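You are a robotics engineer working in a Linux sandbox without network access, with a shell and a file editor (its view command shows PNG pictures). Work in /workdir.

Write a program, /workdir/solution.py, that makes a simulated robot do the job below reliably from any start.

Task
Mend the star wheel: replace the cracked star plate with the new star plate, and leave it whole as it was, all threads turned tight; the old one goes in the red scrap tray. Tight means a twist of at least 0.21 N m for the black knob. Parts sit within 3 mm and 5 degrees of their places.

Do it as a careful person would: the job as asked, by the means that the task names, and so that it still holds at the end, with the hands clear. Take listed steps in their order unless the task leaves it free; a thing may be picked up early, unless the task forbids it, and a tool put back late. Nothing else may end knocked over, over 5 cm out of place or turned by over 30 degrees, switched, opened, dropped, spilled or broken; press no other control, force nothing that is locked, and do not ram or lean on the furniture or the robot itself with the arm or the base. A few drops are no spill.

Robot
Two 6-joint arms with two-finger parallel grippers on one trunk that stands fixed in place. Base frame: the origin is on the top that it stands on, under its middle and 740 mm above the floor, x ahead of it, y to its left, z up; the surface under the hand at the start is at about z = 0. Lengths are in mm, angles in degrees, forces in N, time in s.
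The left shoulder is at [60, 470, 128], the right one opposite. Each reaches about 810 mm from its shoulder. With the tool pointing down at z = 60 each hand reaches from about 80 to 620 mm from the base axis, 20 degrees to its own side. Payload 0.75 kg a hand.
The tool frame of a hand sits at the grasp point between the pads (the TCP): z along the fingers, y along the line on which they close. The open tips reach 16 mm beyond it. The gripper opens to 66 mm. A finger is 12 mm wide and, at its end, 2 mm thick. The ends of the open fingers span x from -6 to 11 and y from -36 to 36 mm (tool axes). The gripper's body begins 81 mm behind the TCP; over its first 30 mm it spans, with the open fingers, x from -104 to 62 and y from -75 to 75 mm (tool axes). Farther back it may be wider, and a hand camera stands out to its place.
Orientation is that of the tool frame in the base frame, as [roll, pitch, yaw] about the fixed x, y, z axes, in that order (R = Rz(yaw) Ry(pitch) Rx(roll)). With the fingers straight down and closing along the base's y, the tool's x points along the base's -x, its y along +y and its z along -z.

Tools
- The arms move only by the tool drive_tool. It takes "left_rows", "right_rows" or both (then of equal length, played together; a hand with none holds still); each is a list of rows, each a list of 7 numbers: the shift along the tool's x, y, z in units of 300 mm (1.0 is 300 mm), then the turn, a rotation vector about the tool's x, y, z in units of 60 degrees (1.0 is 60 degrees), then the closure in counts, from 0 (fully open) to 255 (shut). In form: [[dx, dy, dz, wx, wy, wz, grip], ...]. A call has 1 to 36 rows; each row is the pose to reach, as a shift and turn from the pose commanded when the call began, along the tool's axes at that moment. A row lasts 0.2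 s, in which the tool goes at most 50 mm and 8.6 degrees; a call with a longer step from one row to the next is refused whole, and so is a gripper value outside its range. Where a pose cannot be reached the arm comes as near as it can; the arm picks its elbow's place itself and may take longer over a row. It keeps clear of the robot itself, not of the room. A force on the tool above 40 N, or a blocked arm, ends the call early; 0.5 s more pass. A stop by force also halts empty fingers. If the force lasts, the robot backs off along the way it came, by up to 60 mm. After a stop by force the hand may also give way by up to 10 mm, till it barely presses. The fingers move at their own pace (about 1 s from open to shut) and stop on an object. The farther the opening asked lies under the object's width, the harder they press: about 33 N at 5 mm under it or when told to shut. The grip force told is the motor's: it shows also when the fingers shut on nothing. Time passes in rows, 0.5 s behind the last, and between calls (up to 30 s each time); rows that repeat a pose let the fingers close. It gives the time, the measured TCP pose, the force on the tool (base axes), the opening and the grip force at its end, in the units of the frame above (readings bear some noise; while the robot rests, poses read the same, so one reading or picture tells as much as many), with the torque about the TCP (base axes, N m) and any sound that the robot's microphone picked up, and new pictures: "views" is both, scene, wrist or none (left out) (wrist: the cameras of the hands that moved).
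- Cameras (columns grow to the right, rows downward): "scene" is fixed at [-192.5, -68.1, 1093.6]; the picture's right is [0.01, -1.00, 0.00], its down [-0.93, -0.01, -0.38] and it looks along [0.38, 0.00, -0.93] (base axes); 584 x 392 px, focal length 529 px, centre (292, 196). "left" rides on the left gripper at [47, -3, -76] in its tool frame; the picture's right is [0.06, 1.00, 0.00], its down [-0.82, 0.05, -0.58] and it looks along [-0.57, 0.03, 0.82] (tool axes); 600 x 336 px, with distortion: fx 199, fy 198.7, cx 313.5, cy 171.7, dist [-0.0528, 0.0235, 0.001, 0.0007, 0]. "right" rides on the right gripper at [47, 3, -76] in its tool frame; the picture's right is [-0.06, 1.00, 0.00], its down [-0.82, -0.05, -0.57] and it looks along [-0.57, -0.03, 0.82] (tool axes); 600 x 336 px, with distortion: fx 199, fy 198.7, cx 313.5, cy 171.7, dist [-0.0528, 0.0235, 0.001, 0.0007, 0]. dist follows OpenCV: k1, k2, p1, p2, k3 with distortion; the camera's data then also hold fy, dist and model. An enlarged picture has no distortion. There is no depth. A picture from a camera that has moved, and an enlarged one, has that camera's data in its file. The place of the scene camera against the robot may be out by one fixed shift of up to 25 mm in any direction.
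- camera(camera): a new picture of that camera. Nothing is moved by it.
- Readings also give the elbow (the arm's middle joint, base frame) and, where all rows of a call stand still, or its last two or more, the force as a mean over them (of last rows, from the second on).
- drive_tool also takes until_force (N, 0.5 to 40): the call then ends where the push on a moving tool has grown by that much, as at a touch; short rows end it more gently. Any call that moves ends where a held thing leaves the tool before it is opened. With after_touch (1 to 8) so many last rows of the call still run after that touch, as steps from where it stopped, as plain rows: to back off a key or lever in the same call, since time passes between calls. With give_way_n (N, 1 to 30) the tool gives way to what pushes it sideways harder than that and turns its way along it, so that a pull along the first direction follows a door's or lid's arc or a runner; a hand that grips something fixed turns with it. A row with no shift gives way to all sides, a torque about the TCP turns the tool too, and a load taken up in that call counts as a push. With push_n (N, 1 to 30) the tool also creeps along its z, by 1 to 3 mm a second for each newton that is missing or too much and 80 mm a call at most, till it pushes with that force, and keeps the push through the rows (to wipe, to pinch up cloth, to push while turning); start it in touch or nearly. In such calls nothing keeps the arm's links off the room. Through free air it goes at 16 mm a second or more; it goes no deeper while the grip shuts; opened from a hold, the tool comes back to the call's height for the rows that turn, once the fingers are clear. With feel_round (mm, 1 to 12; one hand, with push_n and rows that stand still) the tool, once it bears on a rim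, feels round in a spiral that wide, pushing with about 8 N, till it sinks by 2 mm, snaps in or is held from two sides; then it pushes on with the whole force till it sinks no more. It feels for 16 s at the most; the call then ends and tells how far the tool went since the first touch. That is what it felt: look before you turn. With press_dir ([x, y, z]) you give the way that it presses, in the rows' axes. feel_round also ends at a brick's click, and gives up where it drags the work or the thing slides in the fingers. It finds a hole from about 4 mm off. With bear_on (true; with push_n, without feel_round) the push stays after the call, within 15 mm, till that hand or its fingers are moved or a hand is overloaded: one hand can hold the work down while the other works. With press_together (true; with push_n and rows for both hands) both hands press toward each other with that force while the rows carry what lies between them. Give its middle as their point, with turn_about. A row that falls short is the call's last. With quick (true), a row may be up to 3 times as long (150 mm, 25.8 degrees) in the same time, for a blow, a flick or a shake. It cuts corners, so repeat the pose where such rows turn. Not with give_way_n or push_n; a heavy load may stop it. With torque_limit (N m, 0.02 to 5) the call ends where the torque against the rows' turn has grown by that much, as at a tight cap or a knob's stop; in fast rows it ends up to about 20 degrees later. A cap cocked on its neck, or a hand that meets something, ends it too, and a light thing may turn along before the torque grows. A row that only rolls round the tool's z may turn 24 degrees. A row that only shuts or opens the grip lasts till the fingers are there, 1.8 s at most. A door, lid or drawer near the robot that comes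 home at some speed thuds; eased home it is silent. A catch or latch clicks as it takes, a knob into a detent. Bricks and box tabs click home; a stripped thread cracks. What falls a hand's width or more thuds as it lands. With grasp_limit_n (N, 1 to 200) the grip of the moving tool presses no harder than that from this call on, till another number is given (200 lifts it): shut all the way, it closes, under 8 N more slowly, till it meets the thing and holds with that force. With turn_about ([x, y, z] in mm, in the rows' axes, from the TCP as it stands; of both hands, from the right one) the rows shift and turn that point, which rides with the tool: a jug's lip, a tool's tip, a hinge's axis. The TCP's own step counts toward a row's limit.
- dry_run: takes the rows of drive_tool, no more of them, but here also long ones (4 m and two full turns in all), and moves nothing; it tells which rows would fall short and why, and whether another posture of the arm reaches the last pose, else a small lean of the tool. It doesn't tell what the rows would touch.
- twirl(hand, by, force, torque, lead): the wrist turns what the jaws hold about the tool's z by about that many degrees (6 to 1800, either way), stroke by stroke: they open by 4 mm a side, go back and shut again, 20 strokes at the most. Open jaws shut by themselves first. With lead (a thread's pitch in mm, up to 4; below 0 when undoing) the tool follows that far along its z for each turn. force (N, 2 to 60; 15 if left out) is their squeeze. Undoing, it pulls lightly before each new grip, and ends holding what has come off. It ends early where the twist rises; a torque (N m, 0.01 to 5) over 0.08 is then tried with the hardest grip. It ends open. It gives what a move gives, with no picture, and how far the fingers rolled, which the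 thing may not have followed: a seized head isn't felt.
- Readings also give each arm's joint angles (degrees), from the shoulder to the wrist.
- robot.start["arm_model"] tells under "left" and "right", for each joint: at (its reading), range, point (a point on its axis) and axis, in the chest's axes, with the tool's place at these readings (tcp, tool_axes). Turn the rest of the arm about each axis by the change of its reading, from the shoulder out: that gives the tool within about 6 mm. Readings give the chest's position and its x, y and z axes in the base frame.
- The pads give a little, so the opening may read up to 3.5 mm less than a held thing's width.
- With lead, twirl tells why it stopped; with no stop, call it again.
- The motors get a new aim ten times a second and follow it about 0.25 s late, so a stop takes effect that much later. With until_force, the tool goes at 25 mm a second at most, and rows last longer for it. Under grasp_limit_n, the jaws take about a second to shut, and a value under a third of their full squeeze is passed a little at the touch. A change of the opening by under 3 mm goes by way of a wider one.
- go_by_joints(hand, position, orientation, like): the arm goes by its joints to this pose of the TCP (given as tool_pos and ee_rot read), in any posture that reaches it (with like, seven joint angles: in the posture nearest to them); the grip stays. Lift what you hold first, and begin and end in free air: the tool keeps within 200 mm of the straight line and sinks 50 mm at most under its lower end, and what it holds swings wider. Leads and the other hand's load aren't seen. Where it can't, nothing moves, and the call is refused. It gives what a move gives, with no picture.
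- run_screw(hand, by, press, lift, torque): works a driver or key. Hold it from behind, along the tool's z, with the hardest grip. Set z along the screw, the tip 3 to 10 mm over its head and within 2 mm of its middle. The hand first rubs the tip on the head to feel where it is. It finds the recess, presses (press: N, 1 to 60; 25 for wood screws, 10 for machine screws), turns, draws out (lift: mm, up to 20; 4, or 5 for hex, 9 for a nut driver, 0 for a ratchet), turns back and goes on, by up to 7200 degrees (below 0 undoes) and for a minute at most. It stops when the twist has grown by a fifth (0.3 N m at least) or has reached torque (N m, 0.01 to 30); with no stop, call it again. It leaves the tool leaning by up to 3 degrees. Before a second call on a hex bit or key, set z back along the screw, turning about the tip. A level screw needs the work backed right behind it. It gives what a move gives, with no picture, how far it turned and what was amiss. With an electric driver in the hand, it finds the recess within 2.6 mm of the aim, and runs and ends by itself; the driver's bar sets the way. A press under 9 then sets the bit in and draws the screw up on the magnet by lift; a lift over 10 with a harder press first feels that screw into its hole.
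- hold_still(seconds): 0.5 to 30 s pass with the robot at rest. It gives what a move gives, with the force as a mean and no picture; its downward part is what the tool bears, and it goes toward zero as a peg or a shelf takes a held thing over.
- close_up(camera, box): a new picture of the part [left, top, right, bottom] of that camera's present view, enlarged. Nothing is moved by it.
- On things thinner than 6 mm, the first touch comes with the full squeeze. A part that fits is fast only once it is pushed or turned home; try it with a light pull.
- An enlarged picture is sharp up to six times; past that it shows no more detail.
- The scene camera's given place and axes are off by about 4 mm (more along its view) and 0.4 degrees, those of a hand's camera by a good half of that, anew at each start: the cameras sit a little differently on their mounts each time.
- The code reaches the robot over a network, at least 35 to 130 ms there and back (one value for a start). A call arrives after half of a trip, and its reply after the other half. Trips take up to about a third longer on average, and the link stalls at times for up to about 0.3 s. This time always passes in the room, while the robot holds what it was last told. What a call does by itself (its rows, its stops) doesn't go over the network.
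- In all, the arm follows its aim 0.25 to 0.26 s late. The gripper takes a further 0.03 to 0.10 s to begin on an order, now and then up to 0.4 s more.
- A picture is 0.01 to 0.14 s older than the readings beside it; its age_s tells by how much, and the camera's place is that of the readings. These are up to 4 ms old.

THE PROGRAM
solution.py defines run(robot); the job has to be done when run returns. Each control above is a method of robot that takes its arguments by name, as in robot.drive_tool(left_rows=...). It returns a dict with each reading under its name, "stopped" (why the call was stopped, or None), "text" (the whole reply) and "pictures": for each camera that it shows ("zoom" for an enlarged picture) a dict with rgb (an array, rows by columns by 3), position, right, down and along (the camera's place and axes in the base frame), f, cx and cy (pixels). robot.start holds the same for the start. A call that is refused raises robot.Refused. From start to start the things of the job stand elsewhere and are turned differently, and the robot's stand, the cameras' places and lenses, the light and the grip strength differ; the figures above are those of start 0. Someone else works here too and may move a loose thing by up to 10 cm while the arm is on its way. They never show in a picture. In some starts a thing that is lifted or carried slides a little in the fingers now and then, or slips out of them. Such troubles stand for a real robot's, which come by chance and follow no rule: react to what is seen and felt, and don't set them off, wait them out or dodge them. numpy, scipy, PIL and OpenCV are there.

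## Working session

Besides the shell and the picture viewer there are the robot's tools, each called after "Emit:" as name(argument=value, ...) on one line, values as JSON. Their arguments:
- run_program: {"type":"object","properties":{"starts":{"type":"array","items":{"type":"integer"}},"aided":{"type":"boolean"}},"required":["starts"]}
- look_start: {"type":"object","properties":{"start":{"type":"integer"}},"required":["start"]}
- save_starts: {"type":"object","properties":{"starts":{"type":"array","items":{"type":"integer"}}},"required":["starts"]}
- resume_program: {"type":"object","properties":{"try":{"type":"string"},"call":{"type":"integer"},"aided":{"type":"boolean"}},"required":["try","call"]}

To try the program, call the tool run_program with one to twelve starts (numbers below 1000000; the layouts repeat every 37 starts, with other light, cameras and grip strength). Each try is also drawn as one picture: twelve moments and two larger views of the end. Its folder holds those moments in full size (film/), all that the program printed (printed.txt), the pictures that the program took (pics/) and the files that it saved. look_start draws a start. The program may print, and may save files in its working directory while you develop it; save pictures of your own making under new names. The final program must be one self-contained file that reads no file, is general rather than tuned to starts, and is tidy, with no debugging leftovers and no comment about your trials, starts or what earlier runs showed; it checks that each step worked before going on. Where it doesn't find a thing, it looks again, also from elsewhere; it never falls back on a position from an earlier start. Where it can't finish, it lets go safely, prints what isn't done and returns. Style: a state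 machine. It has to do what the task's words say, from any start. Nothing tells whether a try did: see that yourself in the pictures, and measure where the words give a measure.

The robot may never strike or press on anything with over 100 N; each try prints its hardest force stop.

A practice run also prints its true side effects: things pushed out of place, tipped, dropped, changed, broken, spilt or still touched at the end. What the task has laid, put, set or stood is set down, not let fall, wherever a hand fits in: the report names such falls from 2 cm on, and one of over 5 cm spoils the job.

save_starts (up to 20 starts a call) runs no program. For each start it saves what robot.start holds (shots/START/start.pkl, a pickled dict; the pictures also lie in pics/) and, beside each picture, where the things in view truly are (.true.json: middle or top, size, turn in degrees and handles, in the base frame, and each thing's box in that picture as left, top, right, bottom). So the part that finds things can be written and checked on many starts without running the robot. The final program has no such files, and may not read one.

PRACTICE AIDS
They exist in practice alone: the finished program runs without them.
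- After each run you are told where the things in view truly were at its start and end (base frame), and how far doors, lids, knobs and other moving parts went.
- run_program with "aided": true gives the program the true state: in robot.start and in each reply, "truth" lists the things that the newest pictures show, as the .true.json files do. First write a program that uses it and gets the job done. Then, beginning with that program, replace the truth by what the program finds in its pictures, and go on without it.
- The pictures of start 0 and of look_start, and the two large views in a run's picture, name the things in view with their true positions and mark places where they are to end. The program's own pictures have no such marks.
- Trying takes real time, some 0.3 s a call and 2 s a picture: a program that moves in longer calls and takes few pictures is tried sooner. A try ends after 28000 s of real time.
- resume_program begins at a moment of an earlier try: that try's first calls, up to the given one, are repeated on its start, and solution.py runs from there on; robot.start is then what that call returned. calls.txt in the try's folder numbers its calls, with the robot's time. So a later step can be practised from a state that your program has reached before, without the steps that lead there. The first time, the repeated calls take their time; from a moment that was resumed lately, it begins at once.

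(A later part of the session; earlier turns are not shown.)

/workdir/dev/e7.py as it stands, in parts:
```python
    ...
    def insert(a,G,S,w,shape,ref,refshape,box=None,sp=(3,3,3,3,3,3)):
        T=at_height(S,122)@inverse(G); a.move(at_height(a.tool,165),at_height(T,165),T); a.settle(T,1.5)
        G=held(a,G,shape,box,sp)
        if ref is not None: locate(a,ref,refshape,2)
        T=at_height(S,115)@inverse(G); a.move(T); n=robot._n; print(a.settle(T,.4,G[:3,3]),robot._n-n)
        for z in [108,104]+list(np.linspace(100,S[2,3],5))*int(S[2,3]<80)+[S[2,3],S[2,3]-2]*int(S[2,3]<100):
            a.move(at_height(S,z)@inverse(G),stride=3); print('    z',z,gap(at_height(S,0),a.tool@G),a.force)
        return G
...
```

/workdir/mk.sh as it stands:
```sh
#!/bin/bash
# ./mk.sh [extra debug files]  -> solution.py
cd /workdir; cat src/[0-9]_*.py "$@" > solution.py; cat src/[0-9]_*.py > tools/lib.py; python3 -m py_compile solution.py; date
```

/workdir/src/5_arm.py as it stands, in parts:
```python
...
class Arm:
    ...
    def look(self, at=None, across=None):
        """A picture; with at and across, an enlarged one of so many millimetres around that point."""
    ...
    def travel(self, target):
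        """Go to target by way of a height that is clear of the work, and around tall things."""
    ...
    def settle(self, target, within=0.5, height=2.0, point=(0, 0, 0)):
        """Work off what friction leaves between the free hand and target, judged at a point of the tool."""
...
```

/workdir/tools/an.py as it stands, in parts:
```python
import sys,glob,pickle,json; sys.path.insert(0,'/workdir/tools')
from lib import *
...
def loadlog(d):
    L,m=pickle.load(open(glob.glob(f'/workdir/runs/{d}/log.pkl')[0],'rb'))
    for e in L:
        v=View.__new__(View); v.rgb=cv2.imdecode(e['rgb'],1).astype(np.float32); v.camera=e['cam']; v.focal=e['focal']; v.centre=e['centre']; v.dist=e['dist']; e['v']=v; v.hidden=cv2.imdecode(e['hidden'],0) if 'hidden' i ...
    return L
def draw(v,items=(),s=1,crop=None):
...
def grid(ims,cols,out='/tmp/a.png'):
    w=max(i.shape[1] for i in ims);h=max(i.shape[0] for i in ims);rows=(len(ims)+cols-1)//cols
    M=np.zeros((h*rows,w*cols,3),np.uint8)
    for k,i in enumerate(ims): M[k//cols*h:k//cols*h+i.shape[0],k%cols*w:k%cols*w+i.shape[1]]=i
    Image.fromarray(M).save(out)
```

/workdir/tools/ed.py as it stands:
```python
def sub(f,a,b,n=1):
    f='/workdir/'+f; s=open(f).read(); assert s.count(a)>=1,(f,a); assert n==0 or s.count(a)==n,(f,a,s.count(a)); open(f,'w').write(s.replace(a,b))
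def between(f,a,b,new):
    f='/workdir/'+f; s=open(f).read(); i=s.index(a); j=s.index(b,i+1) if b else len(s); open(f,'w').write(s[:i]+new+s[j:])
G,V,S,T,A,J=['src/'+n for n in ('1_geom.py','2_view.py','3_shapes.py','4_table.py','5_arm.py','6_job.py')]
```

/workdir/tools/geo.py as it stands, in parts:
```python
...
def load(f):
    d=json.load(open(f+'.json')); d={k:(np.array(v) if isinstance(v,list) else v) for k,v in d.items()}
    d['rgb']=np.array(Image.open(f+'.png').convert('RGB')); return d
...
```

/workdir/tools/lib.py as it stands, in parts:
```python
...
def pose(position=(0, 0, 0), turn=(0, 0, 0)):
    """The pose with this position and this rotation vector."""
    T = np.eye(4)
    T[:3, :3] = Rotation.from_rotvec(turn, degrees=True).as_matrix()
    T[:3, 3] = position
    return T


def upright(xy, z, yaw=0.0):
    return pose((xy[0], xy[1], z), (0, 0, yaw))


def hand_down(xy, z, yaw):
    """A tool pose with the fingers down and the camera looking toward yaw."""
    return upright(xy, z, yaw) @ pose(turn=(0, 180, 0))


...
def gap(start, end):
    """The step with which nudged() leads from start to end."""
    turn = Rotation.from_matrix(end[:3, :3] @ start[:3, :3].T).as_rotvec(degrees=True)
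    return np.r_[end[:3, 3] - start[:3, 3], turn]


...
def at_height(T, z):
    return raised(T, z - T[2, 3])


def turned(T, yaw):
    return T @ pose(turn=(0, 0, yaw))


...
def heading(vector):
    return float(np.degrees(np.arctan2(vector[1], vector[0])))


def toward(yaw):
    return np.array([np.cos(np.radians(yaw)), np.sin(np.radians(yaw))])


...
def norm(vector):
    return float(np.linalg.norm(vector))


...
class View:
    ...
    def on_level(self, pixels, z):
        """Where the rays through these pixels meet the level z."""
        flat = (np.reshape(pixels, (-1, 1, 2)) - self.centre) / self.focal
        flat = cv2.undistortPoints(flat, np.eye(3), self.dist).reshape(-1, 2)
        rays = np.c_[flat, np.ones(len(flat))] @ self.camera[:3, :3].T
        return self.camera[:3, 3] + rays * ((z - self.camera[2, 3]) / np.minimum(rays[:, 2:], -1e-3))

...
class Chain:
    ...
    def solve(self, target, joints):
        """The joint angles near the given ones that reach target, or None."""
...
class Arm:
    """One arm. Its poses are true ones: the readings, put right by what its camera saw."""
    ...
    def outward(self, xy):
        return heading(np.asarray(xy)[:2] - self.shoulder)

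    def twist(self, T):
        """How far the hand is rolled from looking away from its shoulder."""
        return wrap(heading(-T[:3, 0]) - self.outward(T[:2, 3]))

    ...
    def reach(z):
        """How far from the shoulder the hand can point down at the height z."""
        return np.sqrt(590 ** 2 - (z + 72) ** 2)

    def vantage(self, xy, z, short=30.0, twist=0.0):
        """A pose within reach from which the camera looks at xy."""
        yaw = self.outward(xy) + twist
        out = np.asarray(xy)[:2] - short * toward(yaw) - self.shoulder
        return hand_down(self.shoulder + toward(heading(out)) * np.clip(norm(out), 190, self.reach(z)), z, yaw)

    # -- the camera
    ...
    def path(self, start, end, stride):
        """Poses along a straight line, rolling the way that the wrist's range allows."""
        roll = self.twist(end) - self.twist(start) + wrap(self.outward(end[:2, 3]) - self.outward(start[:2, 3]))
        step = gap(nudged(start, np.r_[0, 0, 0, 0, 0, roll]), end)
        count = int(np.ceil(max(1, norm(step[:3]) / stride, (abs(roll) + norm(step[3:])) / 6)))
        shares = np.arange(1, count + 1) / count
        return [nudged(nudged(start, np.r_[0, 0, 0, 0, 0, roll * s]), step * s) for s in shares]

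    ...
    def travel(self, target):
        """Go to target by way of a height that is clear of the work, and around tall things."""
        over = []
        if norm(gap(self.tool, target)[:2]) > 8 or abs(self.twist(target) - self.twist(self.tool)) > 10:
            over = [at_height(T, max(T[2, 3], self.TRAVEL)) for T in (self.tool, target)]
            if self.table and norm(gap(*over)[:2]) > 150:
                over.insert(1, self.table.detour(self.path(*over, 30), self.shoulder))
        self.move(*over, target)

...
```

View /tmp/a.png

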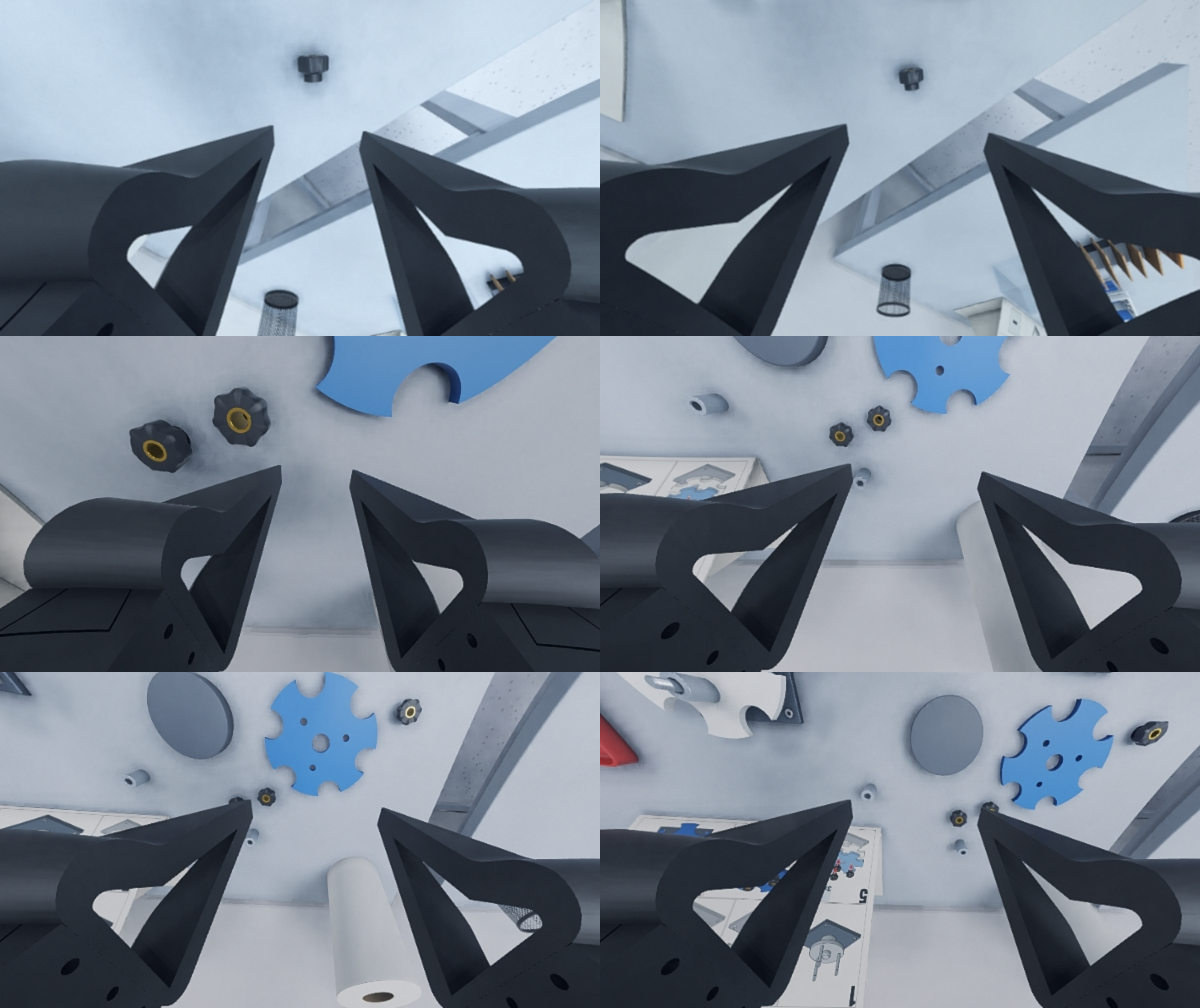

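View /workdir/runs/017_start0/film.png

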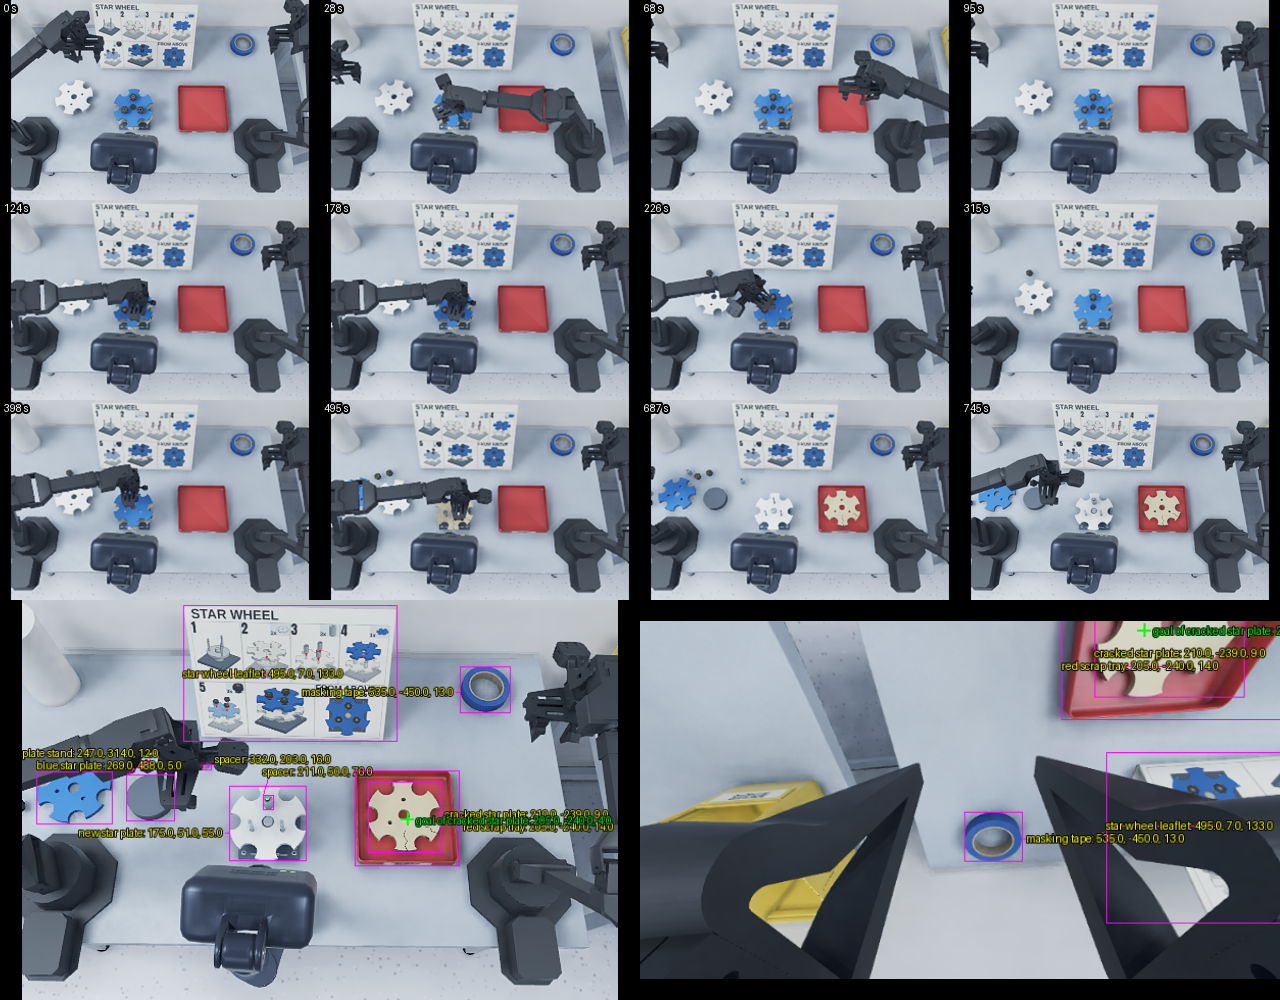

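```bash
cd /workdir && python3 -c "
import json
t=json.load(open('shots/0/pics/000_scene.true.json'))
for x in (t if isinstance(t,list) else t.get('things',t)): print(json.dumps(x)[:420])
" | head -20; python3 - <<'E'
import pickle
s=pickle.load(open('/workdir/shots/0/start.pkl','rb'))
print(s['arm_model']['left'])
E
head -c 1500 runs/017_start12/calls.txt | cut -c1-200; cat runs/017_start12/printed.txt | head
```

```text
{"name": "new star plate", "centre": [247.0, 314.0, 29.0], "size": [156.0, 160.0, 10.0], "yaw": -41.0, "tilt": 0, "foot_top_z": [24.0, 34.0], "box": [87, 157, 161, 225]}
{"name": "blue star plate", "centre": [175.0, 50.0, 97.0], "size": [156.0, 160.0, 10.0], "yaw": -90.0, "tilt": 0, "foot_top_z": [92.0, 102.0], "box": [201, 174, 278, 249]}
{"name": "black knob", "centre": [211.0, 50.0, 113.0], "size": [30.0, 28.0, 22.0], "yaw": -90.0, "tilt": 0, "foot_top_z": [102.0, 124.0], "box": [232, 183, 247, 198]}
{"name": "black knob", "centre": [157.0, 81.0, 113.0], "size": [30.0, 28.0, 22.0], "yaw": -90.0, "tilt": 0, "foot_top_z": [102.0, 124.0], "box": [215, 208, 230, 223]}
{"name": "black knob", "centre": [157.0, 19.0, 113.0], "size": [30.0, 28.0, 22.0], "yaw": -90.0, "tilt": 0, "foot_top_z": [102.0, 124.0], "box": [247, 208, 262, 224]}
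{"name": "cracked star plate", "centre": [175.0, 50.0, 55.0], "size": [156.0, 160.0, 10.0], "yaw": -90.0, "tilt": 0, "foot_top_z": [50.0, 60.0], "box": [205, 183, 278, 255]}
{"name": "red scrap tray", "top": [205.0, -240.0, 4.0], "size": [200.0, 200.0], "yaw": -180.0}
{"name": "plate stand", "centre": [247.0, 314.0, 12.0], "size": [100.0, 100.0, 24.0], "yaw": -61.0, "tilt": 0, "foot_top_z": [0.0, 24.0], "box": [112, 179, 150, 216]}
{"name": "star wheel leaflet", "centre": [495.0, 7.0, 133.0], "size": [420.0, 193.0, 265.0], "yaw": -91.0, "tilt": 0, "foot_top_z": [0.0, 265.0], "box": [158, 5, 367, 138]}
{"name": "masking tape", "centre": [535.0, -450.0, 13.0], "size": [112.0, 112.0, 25.0], "yaw": -90.0, "tilt": 0, "foot_top_z": [0.0, 25.0], "box": [429, 65, 478, 110]}
{"name": "red scrap tray", "centre": [205.0, -240.0, 14.0], "size": [210.0, 210.0, 28.0], "yaw": -90.0, "tilt": 0, "foot_top_z": [0.0, 28.0], "box": [326, 167, 428, 260]}
{'at': [49.22, 0.05, 0.0, 81.22, 0.08, 99.45, 48.9], 'range': [[-175.0, 175.0], [-104.0, 70.0], [0.0, 0.0], [2.0, 178.0], [-175.0, 175.0], [-105.0, 126.0], [-175.0, 175.0]], 'point': [[60.0, 470.0, -48.0], [60.0, 470.0, 0.0], [60.0, 470.0, 0.0], [99.1, 424.7, 300.0], [228.2, 275.0, 330.3], [292.7, 200.2, 345.5], [291.8, 201.1, 240.8]], 'axis': [[0.0, 0.0, -1.0], [0.7573, 0.6531, 0.0], [0.0, 0.0, 0.0], [0.7573, 0.6531, 0.0], [-0.6455, 0.7485, -0.1518], [0.7574, 0.6529, -0.0014], [0.0092, -0.0085, 0.9999]], 'slides': [False, False, False, False, False, False, False], 'tcp': [291.0, 201.9, 145.8], 'tool_axes': [[-1.0, 0.005, 0.0084], [0.0051, 1.0, 0.0085], [-0.0084, 0.0085, -0.9999]]}
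1 4.0 s drive_tool
2 6.5 s drive_tool
3 7.9 s drive_tool
4 8.0 s close_up
5 9.4 s drive_tool
6 9.5 s close_up
7 13.9 s drive_tool
8 13.9 s camera
9 16.2 s drive_tool
10 16.2 s camera
11 21.7 s drive_tool
12 21.7 s camera
13 28.6 s drive_tool
14 28.7 s camera
15 35.9 s drive_tool
16 40.3 s drive_tool
17 40.4 s camera
18 42.0 s drive_tool
19 42.1 s camera
20 47.6 s drive_tool
21 47.7 s camera
22 55.0 s drive_tool
23 55.0 s camera
24 63.0 s drive_tool
25 64.6 s drive_tool
26 64.7 s camera
27 67.2 s drive_tool
28 67.3 s camera
29 69.1 s drive_tool
30 69.1 s camera
31 70.9 s drive_tool
32 71.0 s camera
33 75.2 s drive_tool
34 75.2 s camera
35 79.5 s drive_tool
36 80.7 s drive_tool
37 80.7 s camera
38 83.3 s drive_tool
39 83.3 s camera
40 85.1 s drive_tool
41 85.2 s camera
42 87.0 s drive_tool
43 87.0 s camera
44 91.2 s drive_tool
45 91.2 s camera
46 95.4 s drive_tool
47 102.0 s drive_tool
48 109.9 s drive_tool
49 111.6 s drive_tool
50 111.7 s camera
51 112.5 s drive_tool
52 112.5 s camera
53 112.6 s camera
54 112.7 s close_up
55 113.7 s drive_tool
56 115.3 s drive_tool
57 116.3 s drive_tool
58 117.2 s drive_tool
59 118.2 s drive_tool
60 121.7 s drive_tool
61 122.7 s drive_tool
62 123.7 s drive_tool
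63 127.2 s drive_tool
64 127.3 s camera
65 127.4 s close_up
66 128.4 s drive_tool
67 129.3 s drive_tool
68 130.3 s drive_tool
69 131.4 s drive_tool
70 135.2 s drive_tool
71 136.2 s drive_tool
72 137.3 s drive_tool
73 141.0 s drive_tool
74 141.0 s camera
75 141.1 s close_up
76 142.1 s dr
```

```bash
cd /workdir && for s in 8 6 11 15 19 2; do echo == $s; awk '/STATE screw/{f=1;n=0} /STATE end_task/{if(f){for(i=n-24;i<n;i++){ if (a[i] ~ /^      \./) {m=split(a[i],b," "); for(j=1;j<=m;j++) if(b[j]=="tw") tw=b[j+1]; printf "%s:%s ",tw,b[m]} else if (a[i] ~ /measure_knob/) {m=split(a[i],b," "); printf "[z %s] ",b[m-1]} else if (a[i] ~ /!!/) printf "STOP "}; print ""}; f=0} f{a[n++]=$0}' runs/017_start$s/out.txt; done
```

```text
== 8
158:-0.01 158:-0.02 -157:0.03 -158:-0.03 -157:0.0 158:0.03 [z 101.79]] 158:0.01 158:-0.01 -68:-0.23 STOP -68:0.15 -71:0.28 -74:0.33 -76:0.33 -79:0.37 -82:0.38 -84:0.46 -84:-0.19 -83:0.0 -82:0.01 [z ]] 
158:0.0 158:0.0 158:0.01 -158:0.01 -158:0.03 -158:-0.06 158:-0.02 [z 101.96]] 158:0.01 -64:-0.17 STOP -64:0.17 -67:0.2 -69:0.23 -72:0.31 -75:0.38 -78:0.4 -81:0.46 -81:-0.17 -80:-0.01 -79:0.0 [z 100.64]] 
[z 103.07]] 158:-0.01 -157:0.05 -157:0.05 -157:0.03 157:0.0 [z 101.98]] 158:0.0 158:-0.04 -63:-0.18 STOP -63:0.17 -66:0.26 -68:0.24 -71:0.36 -74:0.39 -76:0.44 -79:0.46 -79:-0.23 -78:-0.04 -77:-0.02 [z 100.38]] 
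== 6
[z 103.76]] 158:-0.05 -157:0.0 -158:0.03 -158:-0.01 158:-0.01 [z 102.67]] 158:0.01 -64:-0.21 STOP -64:0.24 -67:0.22 -69:0.3 -72:0.32 -75:0.37 -78:0.47 -80:0.45 -80:-0.19 -79:-0.01 -78:0.01 [z 101.15]] 
158:-0.02 158:0.02 -157:0.06 -157:0.02 -157:0.0 158:-0.02 [z 102.31]] 158:0.02 158:-0.01 158:0.01 -68:-0.2 STOP -68:0.23 -71:0.27 -73:0.29 -76:0.34 -79:0.43 -82:0.47 -82:-0.27 -82:-0.07 -80:-0.03 [z 101.14]] 
158:0.01 -158:0.0 -158:0.01 -158:0.04 158:-0.01 [z 102.38]] 158:0.01 -71:-0.17 STOP -71:0.21 -74:0.23 -77:0.25 -79:0.31 -82:0.33 -85:0.38 -88:0.41 -91:0.43 -93:0.52 -94:-0.12 -92:-0.03 -92:-0.01 [z 101.02]] 
== 11
-157:-0.02 -157:0.01 158:-0.02 [z 102.58]] 158:0.03 -69:-0.23 STOP -69:0.21 -71:0.27 -74:0.31 -77:0.22 -80:0.18 -83:0.24 -85:0.3 -88:0.39 -91:0.37 -94:0.43 -97:0.52 -97:-0.31 -95:-0.02 -93:-0.02 [z 100.96]] 
-157:0.05 -157:-0.01 -157:0.0 158:-0.03 [z 102.13]] 158:0.0 158:0.06 158:0.01 158:0.02 158:0.0 -65:-0.19 STOP -65:0.22 -68:0.27 -71:0.36 -74:0.35 -76:0.45 -79:0.48 -79:-0.18 -78:-0.04 -77:-0.02 [z 101.26]] 
[z 103.36]] 158:-0.01 158:0.0 158:0.02 -158:0.06 -158:0.04 -158:-0.01 157:-0.01 [z 102.28]] 158:-0.03 -75:-0.21 STOP -75:0.22 -78:0.3 -80:0.32 -83:0.39 -86:0.46 -86:-0.2 -85:-0.04 -83:0.02 [z 101.02]] 
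== 15
[z 103.18]] 158:-0.01 -158:0.02 -158:0.05 -158:0.02 158:0.01 [z 101.96]] 158:0.04 158:-0.02 -63:-0.23 STOP -63:0.19 -66:0.21 -69:0.36 -72:0.4 -74:0.41 -77:0.42 -80:0.47 -80:-0.19 -78:-0.01 -78:-0.04 [z 101.41]] 
[z 102.99]] 158:-0.03 158:0.03 -157:0.05 -157:-0.01 -157:0.0 158:0.02 [z 101.95]] 158:-0.01 158:0.04 -63:-0.2 STOP -63:0.17 -66:0.3 -68:0.32 -71:0.36 -74:0.41 -77:0.45 -77:-0.18 -75:-0.06 -74:-0.02 [z 101.63]] 
157:-0.03 [z ]] 158:-0.05 -158:0.05 -158:-0.01 -157:-0.03 158:-0.01 [z 101.96]] 158:0.02 158:-0.01 158:0.02 -74:-0.24 STOP -74:0.14 -76:0.35 -78:0.4 -81:0.48 -81:-0.29 -79:0.0 -78:0.01 [z 101.44]] 
== 19
158:0.0 158:-0.03 158:0.01 -157:-0.01 -157:-0.01 -157:0.02 158:-0.05 [z 102.51]] 158:0.04 -66:-0.16 STOP -66:0.22 -69:0.24 -71:0.29 -74:0.33 -76:0.37 -79:0.42 -82:0.48 -82:-0.24 -81:0.02 -80:-0.01 [z 101.06]] 
158:-0.02 -158:0.05 -158:0.01 -157:0.01 158:0.07 [z 102.19]] 158:-0.05 158:-0.01 -63:-0.15 STOP -63:0.16 -66:0.25 -69:0.29 -71:0.32 -74:0.37 -77:0.36 -79:0.44 -82:0.52 -82:-0.15 -81:0.01 -80:-0.03 [z 101.15]] 
158:-0.01 [z 103.41]] 158:-0.03 158:0.02 -158:0.06 -158:0.04 -157:-0.03 158:-0.03 [z 102.26]] 158:0.03 -69:-0.19 STOP -69:0.2 -71:0.35 -74:0.33 -77:0.45 -79:0.47 -79:-0.22 -77:-0.01 -76:0.03 [z 101.12]] 
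== 2
158:0.04 [z 102.19]] 158:0.04 -64:-0.18 STOP -65:0.19 -67:0.26 -70:0.27 -73:0.34 -75:0.36 -79:0.33 -82:0.29 -86:0.17 -89:0.2 -91:0.28 -93:0.39 -96:0.44 -99:0.44 -99:-0.23 -98:0.02 -97:-0.02 [z 101.16]] 
158:-0.01 -158:0.0 -158:-0.02 -158:0.03 158:0.0 [z 102.25]] 158:0.02 158:-0.06 -64:-0.13 STOP -65:0.18 -67:0.23 -70:0.26 -73:0.28 -76:0.34 -78:0.34 -81:0.44 -84:0.46 -84:-0.2 -83:-0.03 -82:0.0 [z ]] 
158:-0.03 158:0.04 -158:0.0 -158:-0.03 -158:0.01 158:0.01 [z 102.21]] 158:-0.01 158:-0.01 158:-0.01 -73:-0.18 STOP -73:0.24 -76:0.27 -78:0.33 -81:0.39 -84:0.39 -86:0.45 -86:-0.19 -85:0.01 -84:0.01 [z 101.33]] 
```

```bash
cd /workdir && cp -r src src_017 && cat > /tmp/e.py <<'E'
import sys; sys.path.insert(0,'/workdir/tools')
from ed import *
sub(A,'''    def vantage(self, xy, z, short=30.0, twist=0.0):
        """A pose within reach from which the camera looks at xy."""
        yaw = self.outward(xy) + twist
        out = np.asarray(xy)[:2] - short * toward(yaw) - self.shoulder
        return hand_down(self.shoulder + toward(heading(out)) * np.clip(norm(out), 190, self.reach(z)), z, yaw)
''','''    def within_reach(self, xy, z, yaw):
        """The pose of the hand, pointing down, that comes nearest to xy."""
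        out = np.clip(norm(xy[:2] - self.shoulder), 160, self.reach(z))
        return hand_down(self.shoulder + out * toward(self.outward(xy)), z, yaw)

    def vantage(self, xy, z, short=30.0, twist=0.0):
        """A pose from which the camera looks at xy."""
        yaw = self.outward(xy) + twist
        return self.within_reach(xy[:2] - short * toward(yaw), z, yaw)

    def leeway(self, T):
        """By how many degrees the joints stay from their limits, and the wrist from straight, at pose T."""
        joints = self.chain.solve(T, [-self.outward(T[:2, 3]), 10, 100, 0, 70, -self.twist(T)])
        if joints is None:
            return -100.0
        return float(min(joints[4] - 15, *(joints - self.chain.limits[:, 0]), *(self.chain.limits[:, 1] - joints)))
''')
sub(A,'''            over = [at_height(T, max(T[2, 3], self.TRAVEL)) for T in (self.tool, target)]
''','''            over = [self.within_reach(T[:2, 3], max(T[2, 3], self.TRAVEL), heading(-T[:3, 0]))
                    for T in (self.tool, target)]
''')
E
python3 /tmp/e.py; ./mk.sh; cat > /tmp/v.py <<'E'
import sys; sys.path.insert(0,'/workdir/tools')
from an import *
import time
L=loadlog('017_start12'); e=L[38]
print(repr(e['offsets']),repr(gap(np.eye(4),e['mount'])))
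print(e['v'].on_level([[313,68],[313,55],[313,82]],14))
class R: start=pickle.load(open('/workdir/shots/12/start.pkl','rb'))
a=Arm(R,'left')
for k in (36,37,38): print(L[k]['joints'],a.outward(L[k]['tool'][:2,3]),a.twist(L[k]['tool']))
t=time.time()
for out in (200,300,400,500):
  for tilt in (-54,-36,36,54):
    print(out,tilt,[round(a.leeway(hand_down((60+out,470),20,y)@pose(turn=(0,tilt,0)))) for y in range(-150,181,30)])
print((time.time()-t)/192)
E
python3 /tmp/v.py
```

```text
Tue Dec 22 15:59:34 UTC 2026
array([ 1.32,  1.1 , -1.17, -3.32,  0.27,  2.33]) array([ 44.64,  -4.74, -70.59, -28.16, -26.37,  83.4 ])
[[197.79 606.32  14.  ]
 [191.26 597.59  14.  ]
 [205.26 616.31  14.  ]]
[ 76.    20.56  76.96   4.45  82.71 154.82] -77.79452939973856 157.81587610860913
[-48.1  -15.1  140.99   4.29  56.81  -0.5 ] 46.047412547562885 3.1382868187920394
[-48.11 -24.54 129.4    3.94  77.34   0.18] 46.24480298415398 3.233787281736653
200 -54 [-15, -22, 16, 15, 6, -60, 6, 15, -26, -22, -15, -5]
200 -36 [-18, -29, 30, 22, 11, -12, 11, 22, -40, -29, -18, -5]
200 36 [-123, -140, 33, 43, 49, 49, 49, 42, -151, -140, -123, -12]
200 54 [-171, -165, 37, 44, 37, 35, 37, 44, -164, -165, -171, -60]
300 -54 [-20, -31, 27, 26, 17, -54, 17, 26, -37, -31, -20, -5]
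300 -36 [-21, -36, 39, 31, 11, -18, 11, 31, -49, -36, -21, -5]
300 36 [-119, -130, 47, 50, 42, 39, 42, 50, -141, -130, -119, -18]
300 54 [-163, -154, 48, 36, 26, 22, 26, 37, -154, -154, -163, -54]
400 -54 [-27, -41, 37, 38, 24, -45, 24, 38, -48, -41, -27, -5]
400 -36 [-26, -44, 44, 33, 10, -13, 10, 33, -59, -44, -26, -5]
400 36 [-104, -118, 44, 36, 30, 25, 30, 36, -132, -118, -104, -13]
400 54 [-152, -142, 36, 26, 10, 3, 10, 26, -142, -142, -153, -45]
500 -54 [-100, -59, -61, 35, 19, -34, 19, 35, -61, -59, -100, -100]
500 -36 [-100, -53, 28, 38, 14, -4, 14, 38, -69, -53, -100, -100]
500 36 [-84, -105, 28, 16, -100, -100, -100, 16, 28, -105, -84, -5]
500 54 [-136, -127, 22, 1, -100, -100, -100, 2, 22, -128, -136, -34]
0.0019891150295734406
```

```bash
cd /workdir && sed -i 's/0, 70, -self.twist(T)\])/0, 70, self.twist(T)])/' src/5_arm.py && cat > dev/e9.py <<'E'

def _run(robot):
    st=robot.start
    print(list(st.keys()))
    if 'left' not in st['pictures']: st['pictures']['left']=robot.camera(camera='left')['pictures']['left']
    arm=Arm(robot,'left')
    arm.offsets=np.array([ 1.32,  1.1 , -1.17, -3.32,  0.27,  2.33]); arm.mount=pose([44.64,-4.74,-70.59],[-28.16,-26.37,83.4]); arm.closure=93
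    c=np.array([197.8,606.3,14]); yaw=heading([-14,-18.7])
    knob=upright(c,14,yaw)@pose(turn=(0,90,0))@pose((0,0,-11))
    arm.travel(arm.vantage(c,250)); arm.look()
    for tw in (0,60):
        arm.travel(arm.vantage(c,90,20,tw)); arm.look(c,60)
    for spin,tip in ((0,-54),(0,-126),(180,54),(180,126)):
        T=turned(knob,spin)@hand_down((0,0),15.5,0)@pose(turn=(0,tip,0))@pose((-3.5,0,-50))
        print(spin,tip,T[:3,2],arm.leeway(T),arm.twist(T))
        if arm.leeway(T)>0:
            arm.travel(T); arm.settle(T,1.5,3); arm.look(c,50); arm.look(); robot.camera(camera='scene')
E
./mk.sh dev/dbg2.py dev/e9.py
```

```text
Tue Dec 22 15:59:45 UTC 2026
```

Emit:
resume_program(try="017_start12", call=120)

```text
start 12: the program ran to its end; ended at 252 s after 41 calls; force stops 0; side effects: none; picture: runs/018_start12/film.png
truly, at the start (base frame, mm): new star plate middle [231.0, 347.0, 29.0], turned -42.0 degrees; blue star plate middle [175.0, 50.0, 97.0], turned -90.0 degrees; black knob middle [211.0, 50.0, 113.0], turned -90.0 degrees; black knob middle [157.0, 81.0, 113.0], turned -90.0 degrees; black knob middle [157.0, 19.0, 113.0], turned -90.0 degrees; cracked star plate middle [175.0, 50.0, 55.0], turned -90.0 degrees; red scrap tray top [205.0, -240.0, 4.0], turned 180.0 degrees; star wheel leaflet middle [485.0, 161.0, 133.0], turned -84.0 degrees; plate stand middle [231.0, 347.0, 12.0], turned -62.0 degrees; red scrap tray middle [205.0, -240.0, 14.0], turned -90.0 degrees; paper towel roll middle [535.0, 580.0, 115.0], turned -90.0 degrees
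truly, at the end (base frame, mm): new star plate middle [231.0, 347.0, 29.0], turned -42.0 degrees; blue star plate middle [175.0, 50.0, 97.0], turned -90.0 degrees; black knob middle [211.0, 50.0, 113.0], turned -90.0 degrees; black knob middle [157.0, 81.0, 113.0], turned -90.0 degrees; black knob middle [198.0, 601.0, 14.0], turned -35.0 degrees; cracked star plate middle [175.0, 50.0, 55.0], turned -90.0 degrees; red scrap tray top [205.0, -240.0, 4.0], turned 180.0 degrees; plate stand middle [231.0, 347.0, 12.0], turned -62.0 degrees; red scrap tray middle [205.0, -240.0, 14.0], turned -90.0 degrees; masking tape middle [535.0, -450.0, 13.0], turned -90.0 degrees
```

```bash
cd /workdir && cut -c1-150 runs/018_start12/out.txt | head -50; cat > /tmp/v.py <<'E'
import sys; sys.path.insert(0,'/workdir/tools')
from an import *
L=loadlog('018_start12')
ims=[draw(e['v']) for e in L]
print([i.shape for i in ims])
grid([cv2.resize(ims[k],(600,336)) for k in (1,2,3,5,7,9) if k<len(ims)],2)
E
python3 /tmp/v.py
```

```text
['stopped', 'text', 'clock', 'left_tool_pos', 'left_ee_rot', 'left_wrist_force', 'left_mean force', 'left_wrist_torque', 'left_width', 'left_grasp_for
      . 2 204.3 l [211.8 619.2 150.1] tw 5 ln 4.3 w 66.1 F [0.7, -0.4, -2.4] -0.01
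      . 3 206.1 l [174.85 585.46 253.61] tw 0 ln 1.1 w 42.2 F [0.3, 0.1, -3.5] 0.02
      . 5 208.2 l [185.53 591.83  91.81] tw 0 ln 0.3 w 42.2 F [0.6, 0.2, 1.2] -0.02
      . 7 212.2 l [203.43 586.15  89.95] tw 65 ln 0.1 w 42.2 F [0.9, 0.2, 2.7] -0.01
0 -54 [ 0.35  0.47 -0.81] 5.371782857228254 -169.45717831009136
      . 9 220.1 l [180.82 580.1  166.17] tw -133 ln 0.9 w 42.2 F [3.0, 2.5, 0.9] 0.02
      . 10 222.6 l [177.89 578.51 106.96] tw -169 ln 20.0 w 42.2 F [0.3, 1.1, 2.0] 0.01
   !! 10 222.6 left [177.89 578.51 106.96] 42.2 ["left hand out of reach, approached as far as the arm can: row 10 (row 10: the arm would meet the rob
      . 11 223.4 l [177.5  578.51 106.69] tw -170 ln 20.1 w 42.2 F [1.7, 0.7, 1.8] -0.01
   !! 11 223.4 left [177.5  578.51 106.69] 42.2 ["left hand out of reach, approached as far as the arm can: row 1 (row 1: the arm would meet the robot
      . 12 224.2 l [177.39 578.42 106.58] tw -170 ln 20.0 w 42.2 F [0.7, 0.7, 1.7] 0.04
   !! 12 224.2 left [177.39 578.42 106.58] 42.2 ["left hand out of reach, approached as far as the arm can: row 1 (row 1: the arm would meet the robot
      . 13 225.0 l [177.44 578.34 106.52] tw -169 ln 20.0 w 42.2 F [1.7, 0.9, 2.3] -0.01
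   !! 13 225.0 left [177.44 578.34 106.52] 42.2 ["left hand out of reach, approached as far as the arm can: row 1 (row 1: the arm would meet the robot
      . 14 225.7 l [177.44 578.34 106.42] tw -169 ln 20.0 w 42.2 F [0.6, 0.6, 1.7] 0.01
   !! 14 225.7 left [177.44 578.34 106.42] 42.2 ["left hand out of reach, approached as far as the arm can: row 1 (row 1: the arm would meet the robot
      . 15 226.5 l [177.34 578.24 106.32] tw -169 ln 20.0 w 42.2 F [1.0, 2.0, 1.7] 0.0
   !! 15 226.5 left [177.34 578.24 106.32] 42.2 ["left hand out of reach, approached as far as the arm can: row 1 (row 1: the arm would meet the robot
      . 16 227.3 l [177.34 578.24 106.22] tw -169 ln 20.0 w 42.2 F [1.2, 1.0, 1.5] 0.01
   !! 16 227.3 left [177.34 578.24 106.22] 42.2 ["left hand out of reach, approached as far as the arm can: row 1 (row 1: the arm would meet the robot
      . 17 228.0 l [177.24 578.23 106.12] tw -170 ln 20.0 w 42.2 F [1.1, 1.0, 1.6] 0.02
   !! 17 228.0 left [177.24 578.23 106.12] 42.2 ["left hand out of reach, approached as far as the arm can: row 1 (row 1: the arm would meet the robot
      . 18 228.8 l [177.24 578.23 106.02] tw -170 ln 20.0 w 42.2 F [0.8, 1.1, 1.2] -0.02
   !! 18 228.8 left [177.24 578.23 106.02] 42.2 ["left hand out of reach, approached as far as the arm can: row 1 (row 1: the arm would meet the robot
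      . 19 229.8 l [177.24 578.14 106.02] tw -169 ln 20.0 w 42.2 F [1.2, 1.5, 0.1] 0.0
   !! 19 229.8 left [177.24 578.14 106.02] 42.2 ["left hand out of reach, approached as far as the arm can: row 1 (row 1: the arm would meet the robot
      . 20 230.6 l [177.02 578.14 106.02] tw -170 ln 20.0 w 42.2 F [0.7, 0.2, 0.4] -0.01
   !! 20 230.6 left [177.02 578.14 106.02] 42.2 ["left hand out of reach, approached as far as the arm can: row 1 (row 1: the arm would meet the robot
0 -126 [-0.35 -0.47 -0.81] -1.271431451557902 -172.31658801686032
180 54 [ 0.35  0.47 -0.81] 6.524455298576214 10.178826878448376
      . 24 238.5 l [181.04 581.65 148.53] tw 11 ln 5.9 w 42.2 F [1.1, 1.6, 2.2] 0.0
      . 25 240.1 l [180.6  581.33  68.7 ] tw 11 ln 32.4 w 42.2 F [1.3, 2.0, 1.5] 0.03
   !! 25 240.1 left [180.6  581.33  68.7 ] 42.2 ["left hand out of reach, approached as far as the arm can: row 5 (row 5: the arm would meet the robot
      . 26 240.8 l [180.5  581.53  68.5 ] tw 11 ln 32.4 w 42.2 F [1.4, -0.2, 1.7] 0.07
   !! 26 240.8 left [180.5  581.53  68.5 ] 42.2 ["left hand out of reach, approached as far as the arm can: row 1 (row 1: the arm would meet the robot
      . 27 241.6 l [180.39 581.53  68.39] tw 11 ln 32.4 w 42.2 F [0.4, -0.2, 1.2] 0.02
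   !! 27 241.6 left [180.39 581.53  68.39] 42.2 ["left hand out of reach, approached as far as the arm can: row 1 (row 1: the arm would meet the robot
      . 28 242.4 l [180.36 581.44  68.34] tw 11 ln 32.4 w 42.2 F [0.9, 0.3, 1.8] 0.06
   !! 28 242.4 left [180.36 581.44  68.34] 42.2 ["left hand out of reach, approached as far as the arm can: row 1 (row 1: the arm would meet the robot
      . 29 243.1 l [180.37 581.43  68.24] tw 11 ln 32.4 w 42.2 F [0.5, 1.1, 1.6] 0.05
   !! 29 243.1 left [180.37 581.43  68.24] 42.2 ["left hand out of reach, approached as far as the arm can: row 1 (row 1: the arm would meet the robot
      . 30 243.9 l [180.27 581.43  67.94] tw 11 ln 32.4 w 42.2 F [0.6, 0.0, 1.7] 0.04
   !! 30 243.9 left [180.27 581.43  67.94] 42.2 ["left hand out of reach, approached as far as the arm can: row 1 (row 1: the arm would meet the robot
      . 31 244.7 l [180.28 581.33  67.84] tw 11 ln 32.4 w 42.2 F [1.4, 0.9, 1.1] 0.06
   !! 31 244.7 left [180.28 581.33  67.84] 42.2 ["left hand out of reach, approached as far as the arm can: row 1 (row 1: the arm would meet the robot
      . 32 245.4 l [180.14 581.32  67.72] tw 11 ln 32.4 w 42.2 F [0.5, 1.2, 1.0] 0.07
   !! 32 245.4 left [180.14 581.32  67.72] 42.2 ["left hand out of reach, approached as far as the arm can: row 1 (row 1: the arm would meet the robot
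      . 33 246.2 l [180.14 581.32  67.62] tw 11 ln 32.4 w 42.2 F [1.0, 0.7, 0.2] 0.05
   !! 33 246.2 left [180.14 581.32  67.62] 42.2 ["left hand out of reach, approached as far as the arm can: row 1 (row 1: the arm would meet the robot
[(336, 600, 3), (332, 600, 3), (332, 600, 3), (332, 600, 3), (336, 600, 3), (332, 600, 3), (336, 600, 3), (332, 600, 3), (336, 600, 3)]
```

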